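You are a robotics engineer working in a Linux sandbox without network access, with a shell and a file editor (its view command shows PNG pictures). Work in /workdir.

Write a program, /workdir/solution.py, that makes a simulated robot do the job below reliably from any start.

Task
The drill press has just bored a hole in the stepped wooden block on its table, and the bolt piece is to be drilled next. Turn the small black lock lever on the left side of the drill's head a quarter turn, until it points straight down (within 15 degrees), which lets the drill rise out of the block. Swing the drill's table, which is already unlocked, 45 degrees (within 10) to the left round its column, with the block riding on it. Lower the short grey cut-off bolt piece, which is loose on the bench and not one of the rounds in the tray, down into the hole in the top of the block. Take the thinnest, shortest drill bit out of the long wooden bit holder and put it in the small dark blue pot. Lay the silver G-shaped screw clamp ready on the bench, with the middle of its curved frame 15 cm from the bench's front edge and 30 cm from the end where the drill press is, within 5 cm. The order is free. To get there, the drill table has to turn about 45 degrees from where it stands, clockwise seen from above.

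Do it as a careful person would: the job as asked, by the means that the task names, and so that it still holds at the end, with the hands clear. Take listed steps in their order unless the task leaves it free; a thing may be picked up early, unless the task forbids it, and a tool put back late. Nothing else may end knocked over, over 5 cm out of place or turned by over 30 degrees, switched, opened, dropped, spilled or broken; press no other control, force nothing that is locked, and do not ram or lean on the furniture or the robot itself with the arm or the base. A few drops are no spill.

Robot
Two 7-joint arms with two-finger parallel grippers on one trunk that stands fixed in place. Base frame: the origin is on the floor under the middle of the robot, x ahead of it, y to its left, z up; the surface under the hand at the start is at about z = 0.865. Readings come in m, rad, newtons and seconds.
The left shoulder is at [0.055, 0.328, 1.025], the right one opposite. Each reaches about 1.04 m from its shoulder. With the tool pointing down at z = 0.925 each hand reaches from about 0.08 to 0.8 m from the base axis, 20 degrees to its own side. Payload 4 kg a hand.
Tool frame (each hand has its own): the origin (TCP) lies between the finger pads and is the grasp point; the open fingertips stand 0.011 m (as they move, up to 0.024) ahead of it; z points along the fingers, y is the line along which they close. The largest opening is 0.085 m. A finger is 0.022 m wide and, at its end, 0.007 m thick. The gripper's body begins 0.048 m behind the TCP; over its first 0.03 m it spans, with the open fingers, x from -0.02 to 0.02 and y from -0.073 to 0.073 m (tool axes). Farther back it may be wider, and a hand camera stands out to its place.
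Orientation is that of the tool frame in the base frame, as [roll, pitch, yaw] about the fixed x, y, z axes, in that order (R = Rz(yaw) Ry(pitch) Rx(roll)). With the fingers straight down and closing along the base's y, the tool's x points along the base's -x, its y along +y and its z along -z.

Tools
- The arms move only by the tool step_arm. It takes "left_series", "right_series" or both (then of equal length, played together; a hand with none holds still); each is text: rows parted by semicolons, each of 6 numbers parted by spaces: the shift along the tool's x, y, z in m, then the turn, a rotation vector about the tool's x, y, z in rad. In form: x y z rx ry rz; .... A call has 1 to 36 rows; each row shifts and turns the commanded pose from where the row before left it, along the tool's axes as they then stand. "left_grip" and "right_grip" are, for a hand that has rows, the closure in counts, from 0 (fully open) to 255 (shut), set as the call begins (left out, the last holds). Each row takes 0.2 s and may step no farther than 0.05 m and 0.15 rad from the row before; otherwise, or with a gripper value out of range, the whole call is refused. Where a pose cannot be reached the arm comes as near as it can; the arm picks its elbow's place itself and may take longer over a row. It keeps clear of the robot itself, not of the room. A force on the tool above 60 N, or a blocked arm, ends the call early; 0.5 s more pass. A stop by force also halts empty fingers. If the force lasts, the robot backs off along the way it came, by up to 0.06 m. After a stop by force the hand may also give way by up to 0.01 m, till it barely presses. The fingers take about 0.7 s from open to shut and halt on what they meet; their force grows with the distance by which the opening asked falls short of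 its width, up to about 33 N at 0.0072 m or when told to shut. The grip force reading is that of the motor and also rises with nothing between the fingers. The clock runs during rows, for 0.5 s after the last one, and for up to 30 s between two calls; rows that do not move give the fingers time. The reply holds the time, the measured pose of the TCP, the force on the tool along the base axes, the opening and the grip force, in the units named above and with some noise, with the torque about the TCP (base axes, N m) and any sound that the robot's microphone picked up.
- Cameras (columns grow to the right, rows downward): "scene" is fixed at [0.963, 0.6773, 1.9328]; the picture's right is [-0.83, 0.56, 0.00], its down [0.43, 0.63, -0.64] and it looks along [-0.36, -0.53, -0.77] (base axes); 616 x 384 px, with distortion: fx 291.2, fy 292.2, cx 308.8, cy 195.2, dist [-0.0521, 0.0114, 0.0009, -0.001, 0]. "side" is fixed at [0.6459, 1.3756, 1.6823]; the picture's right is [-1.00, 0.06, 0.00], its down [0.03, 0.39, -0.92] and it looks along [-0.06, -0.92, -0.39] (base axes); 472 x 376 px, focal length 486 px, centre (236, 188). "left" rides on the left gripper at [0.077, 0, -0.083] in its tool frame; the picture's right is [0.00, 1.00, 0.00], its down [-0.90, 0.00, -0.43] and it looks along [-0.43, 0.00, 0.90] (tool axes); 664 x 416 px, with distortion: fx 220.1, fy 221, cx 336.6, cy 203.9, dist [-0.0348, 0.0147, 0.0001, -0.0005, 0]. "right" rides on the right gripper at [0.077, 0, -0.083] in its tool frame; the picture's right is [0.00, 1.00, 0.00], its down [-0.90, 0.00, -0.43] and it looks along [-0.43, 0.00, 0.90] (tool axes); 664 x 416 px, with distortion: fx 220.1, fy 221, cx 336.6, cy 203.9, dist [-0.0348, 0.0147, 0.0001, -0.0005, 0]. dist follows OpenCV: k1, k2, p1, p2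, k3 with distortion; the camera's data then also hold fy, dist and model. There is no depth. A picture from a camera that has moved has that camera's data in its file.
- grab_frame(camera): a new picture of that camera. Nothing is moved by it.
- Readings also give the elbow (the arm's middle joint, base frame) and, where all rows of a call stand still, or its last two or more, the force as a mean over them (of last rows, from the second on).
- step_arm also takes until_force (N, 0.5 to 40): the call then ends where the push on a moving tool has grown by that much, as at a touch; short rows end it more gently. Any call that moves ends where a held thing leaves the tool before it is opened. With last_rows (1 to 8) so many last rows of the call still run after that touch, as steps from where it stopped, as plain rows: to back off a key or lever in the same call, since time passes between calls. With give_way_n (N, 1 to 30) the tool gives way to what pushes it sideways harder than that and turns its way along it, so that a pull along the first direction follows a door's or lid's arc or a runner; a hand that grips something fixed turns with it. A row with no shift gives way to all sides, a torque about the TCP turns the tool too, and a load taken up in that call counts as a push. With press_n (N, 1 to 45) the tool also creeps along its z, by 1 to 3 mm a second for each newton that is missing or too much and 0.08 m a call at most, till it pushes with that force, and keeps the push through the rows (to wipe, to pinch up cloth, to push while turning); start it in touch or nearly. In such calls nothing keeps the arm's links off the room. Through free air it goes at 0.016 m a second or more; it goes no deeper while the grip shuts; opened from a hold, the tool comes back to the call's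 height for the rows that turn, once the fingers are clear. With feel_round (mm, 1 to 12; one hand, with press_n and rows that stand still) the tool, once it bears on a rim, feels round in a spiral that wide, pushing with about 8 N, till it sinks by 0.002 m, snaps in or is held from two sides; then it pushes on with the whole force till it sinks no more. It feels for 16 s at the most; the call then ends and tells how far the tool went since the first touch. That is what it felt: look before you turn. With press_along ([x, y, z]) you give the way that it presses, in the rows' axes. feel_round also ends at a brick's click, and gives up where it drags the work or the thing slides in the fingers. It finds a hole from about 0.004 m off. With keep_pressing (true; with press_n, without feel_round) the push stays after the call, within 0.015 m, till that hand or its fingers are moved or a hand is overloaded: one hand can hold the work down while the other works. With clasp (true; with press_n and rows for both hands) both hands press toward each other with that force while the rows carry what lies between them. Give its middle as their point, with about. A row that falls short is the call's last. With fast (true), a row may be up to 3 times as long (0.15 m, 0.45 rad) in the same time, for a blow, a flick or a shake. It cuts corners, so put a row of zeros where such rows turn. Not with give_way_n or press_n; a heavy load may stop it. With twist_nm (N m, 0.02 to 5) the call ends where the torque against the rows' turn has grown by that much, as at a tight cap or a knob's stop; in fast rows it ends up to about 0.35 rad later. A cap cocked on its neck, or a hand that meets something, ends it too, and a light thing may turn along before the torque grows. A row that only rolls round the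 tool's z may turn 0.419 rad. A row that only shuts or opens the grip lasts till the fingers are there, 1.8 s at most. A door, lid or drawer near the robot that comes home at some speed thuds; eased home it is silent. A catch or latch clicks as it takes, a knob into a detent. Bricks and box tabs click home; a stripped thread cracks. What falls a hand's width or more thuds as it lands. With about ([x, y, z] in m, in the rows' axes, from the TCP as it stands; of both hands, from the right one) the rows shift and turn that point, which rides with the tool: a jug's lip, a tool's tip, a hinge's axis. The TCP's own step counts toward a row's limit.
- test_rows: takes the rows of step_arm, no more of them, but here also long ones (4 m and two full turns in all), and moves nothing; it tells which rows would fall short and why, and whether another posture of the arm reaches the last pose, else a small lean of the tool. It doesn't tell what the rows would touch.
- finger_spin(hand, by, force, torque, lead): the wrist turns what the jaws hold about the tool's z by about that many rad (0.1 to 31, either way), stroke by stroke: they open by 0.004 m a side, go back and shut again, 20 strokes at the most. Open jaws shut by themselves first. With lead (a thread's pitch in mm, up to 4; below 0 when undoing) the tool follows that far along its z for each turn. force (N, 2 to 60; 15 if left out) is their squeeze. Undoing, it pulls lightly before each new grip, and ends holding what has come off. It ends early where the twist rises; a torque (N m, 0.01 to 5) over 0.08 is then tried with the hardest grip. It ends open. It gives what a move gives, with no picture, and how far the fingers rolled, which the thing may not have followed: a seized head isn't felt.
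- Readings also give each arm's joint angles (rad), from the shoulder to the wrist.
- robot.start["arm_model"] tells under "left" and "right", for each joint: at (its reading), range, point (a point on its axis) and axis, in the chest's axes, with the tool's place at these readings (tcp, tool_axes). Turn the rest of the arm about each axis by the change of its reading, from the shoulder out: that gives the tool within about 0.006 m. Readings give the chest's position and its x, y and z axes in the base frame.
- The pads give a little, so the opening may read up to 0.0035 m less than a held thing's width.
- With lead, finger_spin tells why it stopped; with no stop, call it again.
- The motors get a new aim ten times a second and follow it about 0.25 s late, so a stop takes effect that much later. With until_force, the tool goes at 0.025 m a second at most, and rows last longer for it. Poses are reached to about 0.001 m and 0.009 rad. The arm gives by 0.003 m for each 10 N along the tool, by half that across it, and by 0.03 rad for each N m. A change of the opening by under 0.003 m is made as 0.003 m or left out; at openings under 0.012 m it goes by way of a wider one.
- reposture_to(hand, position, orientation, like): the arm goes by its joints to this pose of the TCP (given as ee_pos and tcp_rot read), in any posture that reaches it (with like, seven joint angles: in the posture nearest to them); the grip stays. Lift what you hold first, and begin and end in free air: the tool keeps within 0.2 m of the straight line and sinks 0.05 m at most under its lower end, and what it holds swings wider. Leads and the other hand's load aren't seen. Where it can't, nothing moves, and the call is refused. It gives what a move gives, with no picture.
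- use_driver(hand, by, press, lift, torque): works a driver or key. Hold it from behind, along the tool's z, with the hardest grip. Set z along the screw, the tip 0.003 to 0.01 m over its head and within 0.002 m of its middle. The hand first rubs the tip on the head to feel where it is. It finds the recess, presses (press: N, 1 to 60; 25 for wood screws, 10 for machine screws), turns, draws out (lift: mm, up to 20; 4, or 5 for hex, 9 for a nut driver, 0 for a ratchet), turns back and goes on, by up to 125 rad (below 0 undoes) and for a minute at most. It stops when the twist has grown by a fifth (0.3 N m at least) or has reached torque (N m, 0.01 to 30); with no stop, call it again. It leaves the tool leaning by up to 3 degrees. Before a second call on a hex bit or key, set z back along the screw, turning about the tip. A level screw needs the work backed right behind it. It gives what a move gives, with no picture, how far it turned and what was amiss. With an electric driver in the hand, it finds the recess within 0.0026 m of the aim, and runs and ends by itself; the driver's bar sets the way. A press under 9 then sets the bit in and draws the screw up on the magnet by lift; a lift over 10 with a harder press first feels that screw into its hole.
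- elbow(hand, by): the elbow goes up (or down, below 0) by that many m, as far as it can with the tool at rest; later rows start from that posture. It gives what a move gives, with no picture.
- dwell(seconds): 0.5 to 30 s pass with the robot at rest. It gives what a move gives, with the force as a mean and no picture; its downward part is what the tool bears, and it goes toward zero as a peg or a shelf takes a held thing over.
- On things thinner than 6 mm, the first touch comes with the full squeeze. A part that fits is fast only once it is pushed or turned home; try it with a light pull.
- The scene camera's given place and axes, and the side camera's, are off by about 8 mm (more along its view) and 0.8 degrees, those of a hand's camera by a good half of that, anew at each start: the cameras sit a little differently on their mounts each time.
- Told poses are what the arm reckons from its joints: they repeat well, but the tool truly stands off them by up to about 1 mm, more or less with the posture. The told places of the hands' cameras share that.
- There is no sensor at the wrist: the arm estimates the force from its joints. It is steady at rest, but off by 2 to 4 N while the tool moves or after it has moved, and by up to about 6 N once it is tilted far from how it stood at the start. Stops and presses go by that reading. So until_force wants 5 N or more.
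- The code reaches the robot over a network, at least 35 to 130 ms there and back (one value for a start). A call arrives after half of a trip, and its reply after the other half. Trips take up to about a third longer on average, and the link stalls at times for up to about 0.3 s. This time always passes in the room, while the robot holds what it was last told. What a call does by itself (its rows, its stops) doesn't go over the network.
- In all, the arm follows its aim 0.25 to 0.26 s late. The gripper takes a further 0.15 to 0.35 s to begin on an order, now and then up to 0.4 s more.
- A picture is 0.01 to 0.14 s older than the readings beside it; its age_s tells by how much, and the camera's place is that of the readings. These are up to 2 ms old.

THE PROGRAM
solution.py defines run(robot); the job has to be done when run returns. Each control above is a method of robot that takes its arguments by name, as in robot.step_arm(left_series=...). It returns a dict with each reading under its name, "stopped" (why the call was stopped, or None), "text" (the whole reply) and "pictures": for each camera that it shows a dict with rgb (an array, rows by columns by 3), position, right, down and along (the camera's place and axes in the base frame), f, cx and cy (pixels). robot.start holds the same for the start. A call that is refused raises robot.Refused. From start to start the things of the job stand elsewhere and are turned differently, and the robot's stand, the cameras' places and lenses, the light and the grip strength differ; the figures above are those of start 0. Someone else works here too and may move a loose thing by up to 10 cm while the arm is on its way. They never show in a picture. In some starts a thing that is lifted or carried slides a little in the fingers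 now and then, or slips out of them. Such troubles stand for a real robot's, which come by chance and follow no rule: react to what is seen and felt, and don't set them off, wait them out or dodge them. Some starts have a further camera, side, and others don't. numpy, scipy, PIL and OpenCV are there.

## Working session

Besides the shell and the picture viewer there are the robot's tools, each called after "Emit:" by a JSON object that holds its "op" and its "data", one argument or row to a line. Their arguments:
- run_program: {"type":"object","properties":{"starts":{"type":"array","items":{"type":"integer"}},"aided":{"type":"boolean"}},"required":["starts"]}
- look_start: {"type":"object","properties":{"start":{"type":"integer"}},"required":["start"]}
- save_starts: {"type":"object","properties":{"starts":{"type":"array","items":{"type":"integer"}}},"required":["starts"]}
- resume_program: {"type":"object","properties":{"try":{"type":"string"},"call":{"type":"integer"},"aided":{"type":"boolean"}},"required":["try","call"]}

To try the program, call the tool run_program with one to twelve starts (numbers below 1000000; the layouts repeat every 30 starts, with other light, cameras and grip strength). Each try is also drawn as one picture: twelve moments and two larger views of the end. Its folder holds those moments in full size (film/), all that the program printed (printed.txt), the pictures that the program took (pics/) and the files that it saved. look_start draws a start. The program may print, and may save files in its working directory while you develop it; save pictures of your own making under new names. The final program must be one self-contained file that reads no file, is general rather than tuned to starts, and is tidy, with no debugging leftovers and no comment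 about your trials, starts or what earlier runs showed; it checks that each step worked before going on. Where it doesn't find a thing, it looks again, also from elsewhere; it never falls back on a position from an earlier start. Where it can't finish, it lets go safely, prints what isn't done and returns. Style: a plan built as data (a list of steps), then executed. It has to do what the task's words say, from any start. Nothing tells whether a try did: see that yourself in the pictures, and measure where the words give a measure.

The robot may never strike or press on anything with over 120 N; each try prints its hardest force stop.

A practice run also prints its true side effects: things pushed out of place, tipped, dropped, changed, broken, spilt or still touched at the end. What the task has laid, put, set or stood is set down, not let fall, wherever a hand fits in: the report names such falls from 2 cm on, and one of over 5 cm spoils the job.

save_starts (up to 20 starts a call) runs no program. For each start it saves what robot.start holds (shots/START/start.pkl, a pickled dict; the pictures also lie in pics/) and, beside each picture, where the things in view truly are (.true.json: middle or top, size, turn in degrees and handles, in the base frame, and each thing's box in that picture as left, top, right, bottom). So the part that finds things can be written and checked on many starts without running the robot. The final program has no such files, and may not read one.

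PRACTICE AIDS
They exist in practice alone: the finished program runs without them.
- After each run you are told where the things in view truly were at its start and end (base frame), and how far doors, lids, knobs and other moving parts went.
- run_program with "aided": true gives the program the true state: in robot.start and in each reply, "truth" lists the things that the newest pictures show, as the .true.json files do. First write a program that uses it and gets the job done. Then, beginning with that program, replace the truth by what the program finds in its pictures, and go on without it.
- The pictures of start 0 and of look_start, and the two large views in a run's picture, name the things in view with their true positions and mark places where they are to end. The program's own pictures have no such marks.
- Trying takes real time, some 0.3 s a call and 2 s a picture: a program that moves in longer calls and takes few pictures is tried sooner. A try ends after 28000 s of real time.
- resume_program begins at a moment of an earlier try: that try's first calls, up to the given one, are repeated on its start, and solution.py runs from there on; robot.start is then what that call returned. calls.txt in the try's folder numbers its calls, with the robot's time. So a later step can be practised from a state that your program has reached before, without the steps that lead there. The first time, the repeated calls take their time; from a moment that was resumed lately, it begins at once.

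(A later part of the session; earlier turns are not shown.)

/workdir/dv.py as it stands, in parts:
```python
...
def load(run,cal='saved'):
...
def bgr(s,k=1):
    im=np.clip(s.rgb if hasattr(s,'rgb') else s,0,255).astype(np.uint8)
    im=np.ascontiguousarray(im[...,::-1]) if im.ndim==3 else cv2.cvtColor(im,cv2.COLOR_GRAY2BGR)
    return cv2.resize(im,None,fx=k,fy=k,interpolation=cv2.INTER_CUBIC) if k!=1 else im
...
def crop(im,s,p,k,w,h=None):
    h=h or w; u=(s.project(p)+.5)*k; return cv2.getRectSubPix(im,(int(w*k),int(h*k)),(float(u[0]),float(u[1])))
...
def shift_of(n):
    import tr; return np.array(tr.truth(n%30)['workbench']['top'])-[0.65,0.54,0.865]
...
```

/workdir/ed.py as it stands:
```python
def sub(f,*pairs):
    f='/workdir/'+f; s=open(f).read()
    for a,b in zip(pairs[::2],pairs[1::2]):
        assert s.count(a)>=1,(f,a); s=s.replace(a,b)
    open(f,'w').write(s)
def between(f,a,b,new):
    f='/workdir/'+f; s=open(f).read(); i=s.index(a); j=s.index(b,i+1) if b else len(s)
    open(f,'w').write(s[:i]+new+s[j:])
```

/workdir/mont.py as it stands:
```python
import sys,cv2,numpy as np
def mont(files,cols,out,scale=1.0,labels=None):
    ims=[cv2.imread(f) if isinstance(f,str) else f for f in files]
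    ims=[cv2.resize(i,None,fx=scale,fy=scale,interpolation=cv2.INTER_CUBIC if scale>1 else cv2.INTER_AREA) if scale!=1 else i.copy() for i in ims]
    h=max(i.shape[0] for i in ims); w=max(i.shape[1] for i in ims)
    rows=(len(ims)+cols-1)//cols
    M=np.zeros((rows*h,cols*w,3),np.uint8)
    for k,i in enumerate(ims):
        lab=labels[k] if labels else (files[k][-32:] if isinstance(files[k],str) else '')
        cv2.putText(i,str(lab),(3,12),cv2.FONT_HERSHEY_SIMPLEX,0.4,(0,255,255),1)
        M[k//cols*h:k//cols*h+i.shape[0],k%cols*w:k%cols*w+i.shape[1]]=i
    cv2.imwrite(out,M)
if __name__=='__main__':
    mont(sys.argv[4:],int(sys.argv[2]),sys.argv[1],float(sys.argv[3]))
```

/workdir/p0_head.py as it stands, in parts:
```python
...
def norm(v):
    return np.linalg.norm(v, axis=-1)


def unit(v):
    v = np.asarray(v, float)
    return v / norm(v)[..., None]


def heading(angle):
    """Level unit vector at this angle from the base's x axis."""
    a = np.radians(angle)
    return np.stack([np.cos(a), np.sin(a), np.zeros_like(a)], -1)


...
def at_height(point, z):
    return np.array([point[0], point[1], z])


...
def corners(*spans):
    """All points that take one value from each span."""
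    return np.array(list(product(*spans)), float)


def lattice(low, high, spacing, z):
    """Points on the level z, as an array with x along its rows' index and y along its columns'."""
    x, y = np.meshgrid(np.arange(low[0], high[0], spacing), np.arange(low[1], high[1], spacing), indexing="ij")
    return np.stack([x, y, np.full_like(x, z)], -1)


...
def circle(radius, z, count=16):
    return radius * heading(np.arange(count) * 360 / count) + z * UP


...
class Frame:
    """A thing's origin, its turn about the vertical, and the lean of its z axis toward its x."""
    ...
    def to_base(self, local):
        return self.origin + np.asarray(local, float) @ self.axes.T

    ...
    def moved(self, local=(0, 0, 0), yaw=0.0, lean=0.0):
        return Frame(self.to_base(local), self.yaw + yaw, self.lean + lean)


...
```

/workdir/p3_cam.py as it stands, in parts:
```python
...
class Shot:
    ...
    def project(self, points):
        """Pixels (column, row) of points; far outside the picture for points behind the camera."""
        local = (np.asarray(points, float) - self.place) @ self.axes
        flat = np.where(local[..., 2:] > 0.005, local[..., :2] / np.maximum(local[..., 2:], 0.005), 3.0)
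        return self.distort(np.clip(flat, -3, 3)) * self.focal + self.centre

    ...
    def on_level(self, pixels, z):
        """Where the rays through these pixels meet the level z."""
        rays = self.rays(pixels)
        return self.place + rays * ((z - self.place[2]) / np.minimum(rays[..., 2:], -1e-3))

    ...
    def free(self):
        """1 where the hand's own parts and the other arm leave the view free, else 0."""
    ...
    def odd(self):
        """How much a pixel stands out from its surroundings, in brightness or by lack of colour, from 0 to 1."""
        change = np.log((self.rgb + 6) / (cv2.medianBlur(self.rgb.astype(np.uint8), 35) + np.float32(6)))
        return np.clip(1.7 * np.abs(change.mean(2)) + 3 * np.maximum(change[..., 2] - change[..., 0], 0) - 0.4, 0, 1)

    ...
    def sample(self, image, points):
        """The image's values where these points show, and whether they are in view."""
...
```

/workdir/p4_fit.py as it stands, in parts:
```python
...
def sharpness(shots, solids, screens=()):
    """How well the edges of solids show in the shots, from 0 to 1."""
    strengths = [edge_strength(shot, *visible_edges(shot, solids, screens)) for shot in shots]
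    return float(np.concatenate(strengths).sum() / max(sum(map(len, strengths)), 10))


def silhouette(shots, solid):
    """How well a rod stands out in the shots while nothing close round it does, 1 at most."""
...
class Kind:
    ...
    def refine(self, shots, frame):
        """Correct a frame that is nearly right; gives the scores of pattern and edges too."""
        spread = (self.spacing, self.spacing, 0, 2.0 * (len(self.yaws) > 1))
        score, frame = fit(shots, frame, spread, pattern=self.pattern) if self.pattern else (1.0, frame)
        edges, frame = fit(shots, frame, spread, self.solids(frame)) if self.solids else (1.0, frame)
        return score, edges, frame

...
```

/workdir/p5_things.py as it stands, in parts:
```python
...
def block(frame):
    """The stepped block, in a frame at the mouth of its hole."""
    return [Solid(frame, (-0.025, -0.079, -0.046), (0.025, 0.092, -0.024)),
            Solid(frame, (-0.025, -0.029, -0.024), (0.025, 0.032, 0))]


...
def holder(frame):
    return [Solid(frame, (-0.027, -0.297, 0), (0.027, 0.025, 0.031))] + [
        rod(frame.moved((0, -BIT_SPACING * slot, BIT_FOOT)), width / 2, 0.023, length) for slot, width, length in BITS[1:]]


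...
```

```bash
cd /workdir && python - <<'E'
from ed import *
sub('p3_cam.py','''        change = np.log((self.rgb + 6) / (cv2.medianBlur(self.rgb.astype(np.uint8), 35) + np.float32(6)))
''','''        open_view = np.where(self.free[..., None] > 0, self.rgb, cv2.medianBlur(self.rgb.astype(np.uint8), 151))
        change = np.log((self.rgb + 6) / (cv2.medianBlur(open_view.astype(np.uint8), 41) + np.float32(6)))
''')
E
cat > t24.py <<'E'
from dv import *
def thin(s):
    l=cv2.GaussianBlur(s.light,(0,0),0.6); return cv2.morphologyEx(l,cv2.MORPH_BLACKHAT,cv2.getStructuringElement(cv2.MORPH_ELLIPSE,(9,9)))
def inpot(shots,pot):
    # lines from the floor's edge to the opposite rim
    best=[]
    a,b=corners(range(0,360,6),range(-50,51,6)).T
    foot=0.02*heading(a)+POT_FLOOR*UP; out=[]
    for top in (0.024*heading(a+180+b)+0.05*UP,):
        P=pot.to_base(foot[:,None]+np.linspace(0.1,0.9,12)[:,None]*(top-foot)[:,None])
    tot=0;cnt=0
    for s in shots:
        at=s.on_level(s.project(P),pot.origin[2]+POT_HEIGHT); vis=norm((at-pot.origin)[...,:2])<0.021
        v,seen=s.sample(np.clip(thin(s)/0.4,0,1),P); tot=tot+(v*vis*seen).sum(1); cnt=cnt+(vis*seen).sum(1)
    return (tot/np.maximum(cnt,12)).max()
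def share(shots,pot):
    m=lattice((-0.02,-0.02),(0.02,0.02),0.0007,POT_HEIGHT).reshape(-1,3); m=m[norm(m[:,:2])<0.019]
    return [round(float((s.sample(thin(s),pot.to_base(m))[0]>0.25).mean()),3) for s in shots]
for run in sys.argv[1:]:
    S=load(run); T={}; n=int(run.split('start')[1]); bit=Frame(np.array([0.91,0.436,0.873])+shift_of(n)); o={'hold':[],'still':[],'over':[]}
    for s in S: T.update(s.truth or {})
    pot=Frame(at_height(T['dip pot']['centre'],0.865)); R=rod(bit,BIT_RADIUS,0.031,BIT_LENGTH)
    m=lattice((-0.02,-0.02),(0.02,0.02),0.0007,POT_HEIGHT).reshape(-1,3); m=m[norm(m[:,:2])<0.019]
    for i,s in enumerate(S):
        if 'see_holder' in s.tag and 'see_holder' in S[i-1].tag and len(o['hold'])<3:
            f=fit(S[i-1:i+1],bit,(0.001,0.001,0,0),holder(bit.moved((0,0,-0.008))))[1]; R=rod(f,BIT_RADIUS,0.031,BIT_LENGTH)
            o['hold'].append('e%.2f s%.2f'%(sharpness(S[i-1:i+1],[R]),silhouette(S[i-1:i+1],R)))
        if 'move_bit/pick/is_still' in s.tag and len(o['still'])<4:
            f=BIT.refine([s],bit)[2]; R=rod(f,BIT_RADIUS,0.031,BIT_LENGTH); o['still'].append('e%.2f'%(sharpness([s],[R])))
        if s.tag.endswith(' move_bit'): o['over'].append('%.3f/%.3f'%tuple(s.sample(s.wood,pot.to_base(m)+d)[0].mean() for d in(0,-0.06*unit(at_height(s.tool[1][:,2],0)))))
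        for tag in('move_bit/seek/views_of','move_bit/views_of'):
            if tag in s.tag and tag in S[i-1].tag and tag not in o:
                f=POT.refine(S[i-1:i+1],pot)[2]; o[tag]='%.2f %s'%(inpot(S[i-1:i+1],f),share(S[i-1:i+1],f))
    print(run,o,flush=True)
E
export OMP_NUM_THREADS=1; python t24.py 015_start1 015_start3 015_start4 015_start5 015_start6 017_start26 > /tmp/o1 & python t24.py 016_start0 016_start18 016_start26 016_start7 017_start23 017_start3 017_start7 > /tmp/o2; wait; cat /tmp/o1 /tmp/o2 | sed "s/move_bit.seek.views_of/EMPTY/;s/move_bit.views_of/IN/;s/'//g"
```

```text
015_start1 {hold: [e0.42 s0.12], still: [], over: [0.000/0.000, 0.000/0.000, 0.000/0.000, 0.000/0.000, 0.016/0.182], EMPTY: 0.08 [0.001, 0.0], IN: 0.51 [0.011, 0.019]}
015_start3 {hold: [e0.42 s0.13], still: [], over: [0.000/0.004, 0.000/0.000, 0.000/0.000, 0.000/0.403], EMPTY: 0.18 [0.007, 0.011]}
015_start4 {hold: [e0.42 s0.20], still: [], over: [0.000/0.497, 0.000/0.683, 0.000/0.674, 0.000/0.629], EMPTY: 0.14 [0.0, 0.004]}
015_start5 {hold: [e0.40 s0.14], still: [], over: [0.011/0.021, 0.000/0.000, 0.000/0.000, 0.000/0.000, 0.004/0.195], EMPTY: 0.08 [0.0, 0.0], IN: 0.44 [0.003, 0.027]}
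015_start6 {hold: [e0.43 s0.13], still: [], over: [0.000/0.000, 0.000/0.000, 0.000/0.000, 0.000/0.000, 0.000/0.000], EMPTY: 0.00 [0.0, 0.0]}
017_start26 {hold: [e0.38 s0.10], still: [e0.32, e0.52], over: [0.007/0.080, 0.009/0.414], EMPTY: 0.14 [0.002, 0.0], IN: 0.74 [0.071, 0.066]}
016_start0 {hold: [e0.38 s0.04], still: [e0.25, e0.61], over: [0.000/0.949], EMPTY: 0.08 [0.0, 0.0], IN: 0.55 [0.048, 0.028]}
016_start18 {hold: [e0.27 s0.03], still: [e0.23, e0.57], over: [0.000/0.728], EMPTY: 0.06 [0.0, 0.0], IN: 0.44 [0.047, 0.045]}
016_start26 {hold: [e0.38 s0.05], still: [e0.21, e0.57], over: [0.002/0.946], EMPTY: 0.14 [0.0, 0.001], IN: 0.21 [0.005, 0.0]}
016_start7 {hold: [e0.37 s-0.13, e0.06 s-0.10, e0.08 s-0.09], still: [e0.34, e0.33, e0.07, e0.09], over: [], EMPTY: 0.16 [0.0, 0.0]}
017_start23 {hold: [e0.45 s0.10], still: [e0.25, e0.68], over: [0.007/0.049, 0.002/0.251], EMPTY: 0.08 [0.0, 0.0], IN: 0.87 [0.077, 0.083]}
017_start3 {hold: [e0.45 s0.25, e0.06 s-0.10, e0.06 s-0.08], still: [e0.22, e0.69, e0.08, e0.10], over: [], EMPTY: 0.17 [0.006, 0.015]}
017_start7 {hold: [e0.34 s-0.08], still: [e0.22, e0.59], over: [0.000/0.004, 0.000/0.162, 0.006/0.032, 0.001/0.098], EMPTY: 0.15 [0.0, 0.0], IN: 0.89 [0.074, 0.057]}/workdir/p3_cam.py:56: RuntimeWarning: overflow encountered in multiply
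  radial = 1 + r2 * (k1 + r2 * (k2 + r2 * k3))
/workdir/p3_cam.py:56: RuntimeWarning: invalid value encountered in multiply
  radial = 1 + r2 * (k1 + r2 * (k2 + r2 * k3))
/workdir/p3_cam.py:57: RuntimeWarning: overflow encountered in multiply
  return np.stack([x * radial + 2 * p1 * x * y + p2 * (r2 + 2 * x * x),
/workdir/p3_cam.py:58: RuntimeWarning: overflow encountered in multiply
  y * radial + 2 * p2 * x * y + p1 * (r2 + 2 * y * y)], -1)
/workdir/p3_cam.py:55: RuntimeWarning: overflow encountered in multiply
  r2 = x * x + y * y
numpy/linalg/_linalg.py:2828: RuntimeWarning: overflow encountered in multiply
  s = (x.conj() * x).real
/workdir/p0_head.py:38: RuntimeWarning: invalid value encountered in divide
  return v / norm(v)[..., None]
```

```bash
cd /workdir && cat > t25.py <<'E'
from dv import *
ims=[]
for run in sys.argv[1:]:
    S=load(run); T={}; o=[]
    for i,s in enumerate(S):
        T.update(s.truth or {})
        if 'see_table' in s.tag and 'see_table' in S[i-1].tag and S[i-1].tag.split()[1]==s.tag.split()[1] and len(o)<3 and ('insert' in s.tag or 'swing' in s.tag):
            sh=S[i-1:i+1]; t=T['holding block bore']; f=Frame(np.array([*t['top'][:2],1.033]),t['yaw']+90); f=fit(sh,f,(0.001,0.001,0,0.5),block(f))[1]
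            r=[]
            for x in sh:
                c=x.sample(x.light,f.to_base(np.vstack([circle(0.001,0.002,6),circle(0.0025,0.002)])))[0]; ring=np.median(x.sample(x.light,f.to_base(circle(0.012,0)))[0])
                r.append('%.2f/%.2f'%(c.mean()-ring,c.max()-ring))
            hs=np.arange(0,0.028,0.002); tops=[np.mean([x.sample(x.steel,f.to_base(circle(0.003,h)))[0].mean() for x in sh]) for h in hs]
            o.append(('IN' if 'insert' in s.tag else 'EMPTY',r,np.round(tops[::2],1).tolist()))
            if 'insert' not in s.tag: ims+=[crop(bgr(x,3),x,f.origin,3,50) for x in sh]
    for x in o: print(run,*x)
mont(ims,10,'v/a.png',1)
E
python t25.py 015_start1 015_start3 015_start4 015_start5 015_start6 016_start0 016_start18 016_start26 016_start7 017_start7 017_start26 2>&1 | sed "s/'//g"
```

```text
015_start1 EMPTY [-0.45/-0.22, -0.72/-0.54] [0.4000000059604645, 0.5, 0.699999988079071, 0.800000011920929, 0.800000011920929, 0.8999999761581421, 1.0]
015_start3 EMPTY [-0.52/-0.24, -0.69/-0.43] [0.30000001192092896, 0.6000000238418579, 0.800000011920929, 0.800000011920929, 0.8999999761581421, 1.0, 1.0]
015_start4 EMPTY [-0.50/-0.22, -0.62/-0.32] [0.30000001192092896, 0.5, 0.699999988079071, 0.699999988079071, 0.800000011920929, 0.8999999761581421, 0.800000011920929]
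015_start5 EMPTY [-0.39/-0.13, -0.70/-0.31] [0.30000001192092896, 0.5, 0.699999988079071, 0.699999988079071, 0.8999999761581421, 0.8999999761581421, 0.8999999761581421]
015_start6 EMPTY [-0.38/-0.14, -0.82/-0.52] [0.30000001192092896, 0.5, 0.6000000238418579, 0.699999988079071, 0.800000011920929, 0.8999999761581421, 0.8999999761581421]
016_start0 EMPTY [-0.46/-0.19, -0.79/-0.39] [0.30000001192092896, 0.5, 0.699999988079071, 0.699999988079071, 0.800000011920929, 0.8999999761581421, 0.8999999761581421]
016_start0 IN [-0.62/0.03, -0.53/0.45] [1.0, 1.0, 0.8999999761581421, 0.8999999761581421, 0.8999999761581421, 0.8999999761581421, 0.8999999761581421]
016_start18 EMPTY [-0.37/-0.05, -0.80/-0.46] [0.20000000298023224, 0.5, 0.699999988079071, 0.800000011920929, 0.8999999761581421, 0.8999999761581421, 0.8999999761581421]
016_start18 IN [-0.68/0.07, -0.42/0.37] [1.0, 0.8999999761581421, 0.8999999761581421, 1.0, 0.8999999761581421, 0.8999999761581421, 1.0]
016_start26 EMPTY [-0.43/-0.16, -0.74/-0.61] [0.4000000059604645, 0.6000000238418579, 0.800000011920929, 0.800000011920929, 0.8999999761581421, 0.8999999761581421, 1.0]
016_start26 IN [-0.84/-0.07, -0.67/0.45] [1.0, 1.0, 1.0, 1.0, 1.0, 1.0, 1.0]
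016_start7 EMPTY [-0.45/-0.22, -0.76/-0.54] [0.20000000298023224, 0.4000000059604645, 0.6000000238418579, 0.6000000238418579, 0.699999988079071, 0.800000011920929, 0.800000011920929]
016_start7 IN [-0.68/0.05, -0.54/0.39] [0.800000011920929, 0.800000011920929, 0.8999999761581421, 0.8999999761581421, 0.800000011920929, 0.8999999761581421, 0.8999999761581421]
017_start7 EMPTY [-0.50/-0.19, -0.63/-0.34] [0.20000000298023224, 0.4000000059604645, 0.6000000238418579, 0.6000000238418579, 0.699999988079071, 0.800000011920929, 0.800000011920929]
017_start7 IN [-0.65/0.11, -0.56/0.40] [0.800000011920929, 0.800000011920929, 0.800000011920929, 0.800000011920929, 0.800000011920929, 0.800000011920929, 0.800000011920929]
017_start26 EMPTY [-0.54/-0.27, -0.79/-0.55] [0.4000000059604645, 0.6000000238418579, 0.699999988079071, 0.800000011920929, 0.800000011920929, 0.8999999761581421, 1.0]
017_start26 IN [-0.80/0.20, -0.55/0.47] [1.0, 1.0, 1.0, 1.0, 1.0, 1.0, 1.0]
```

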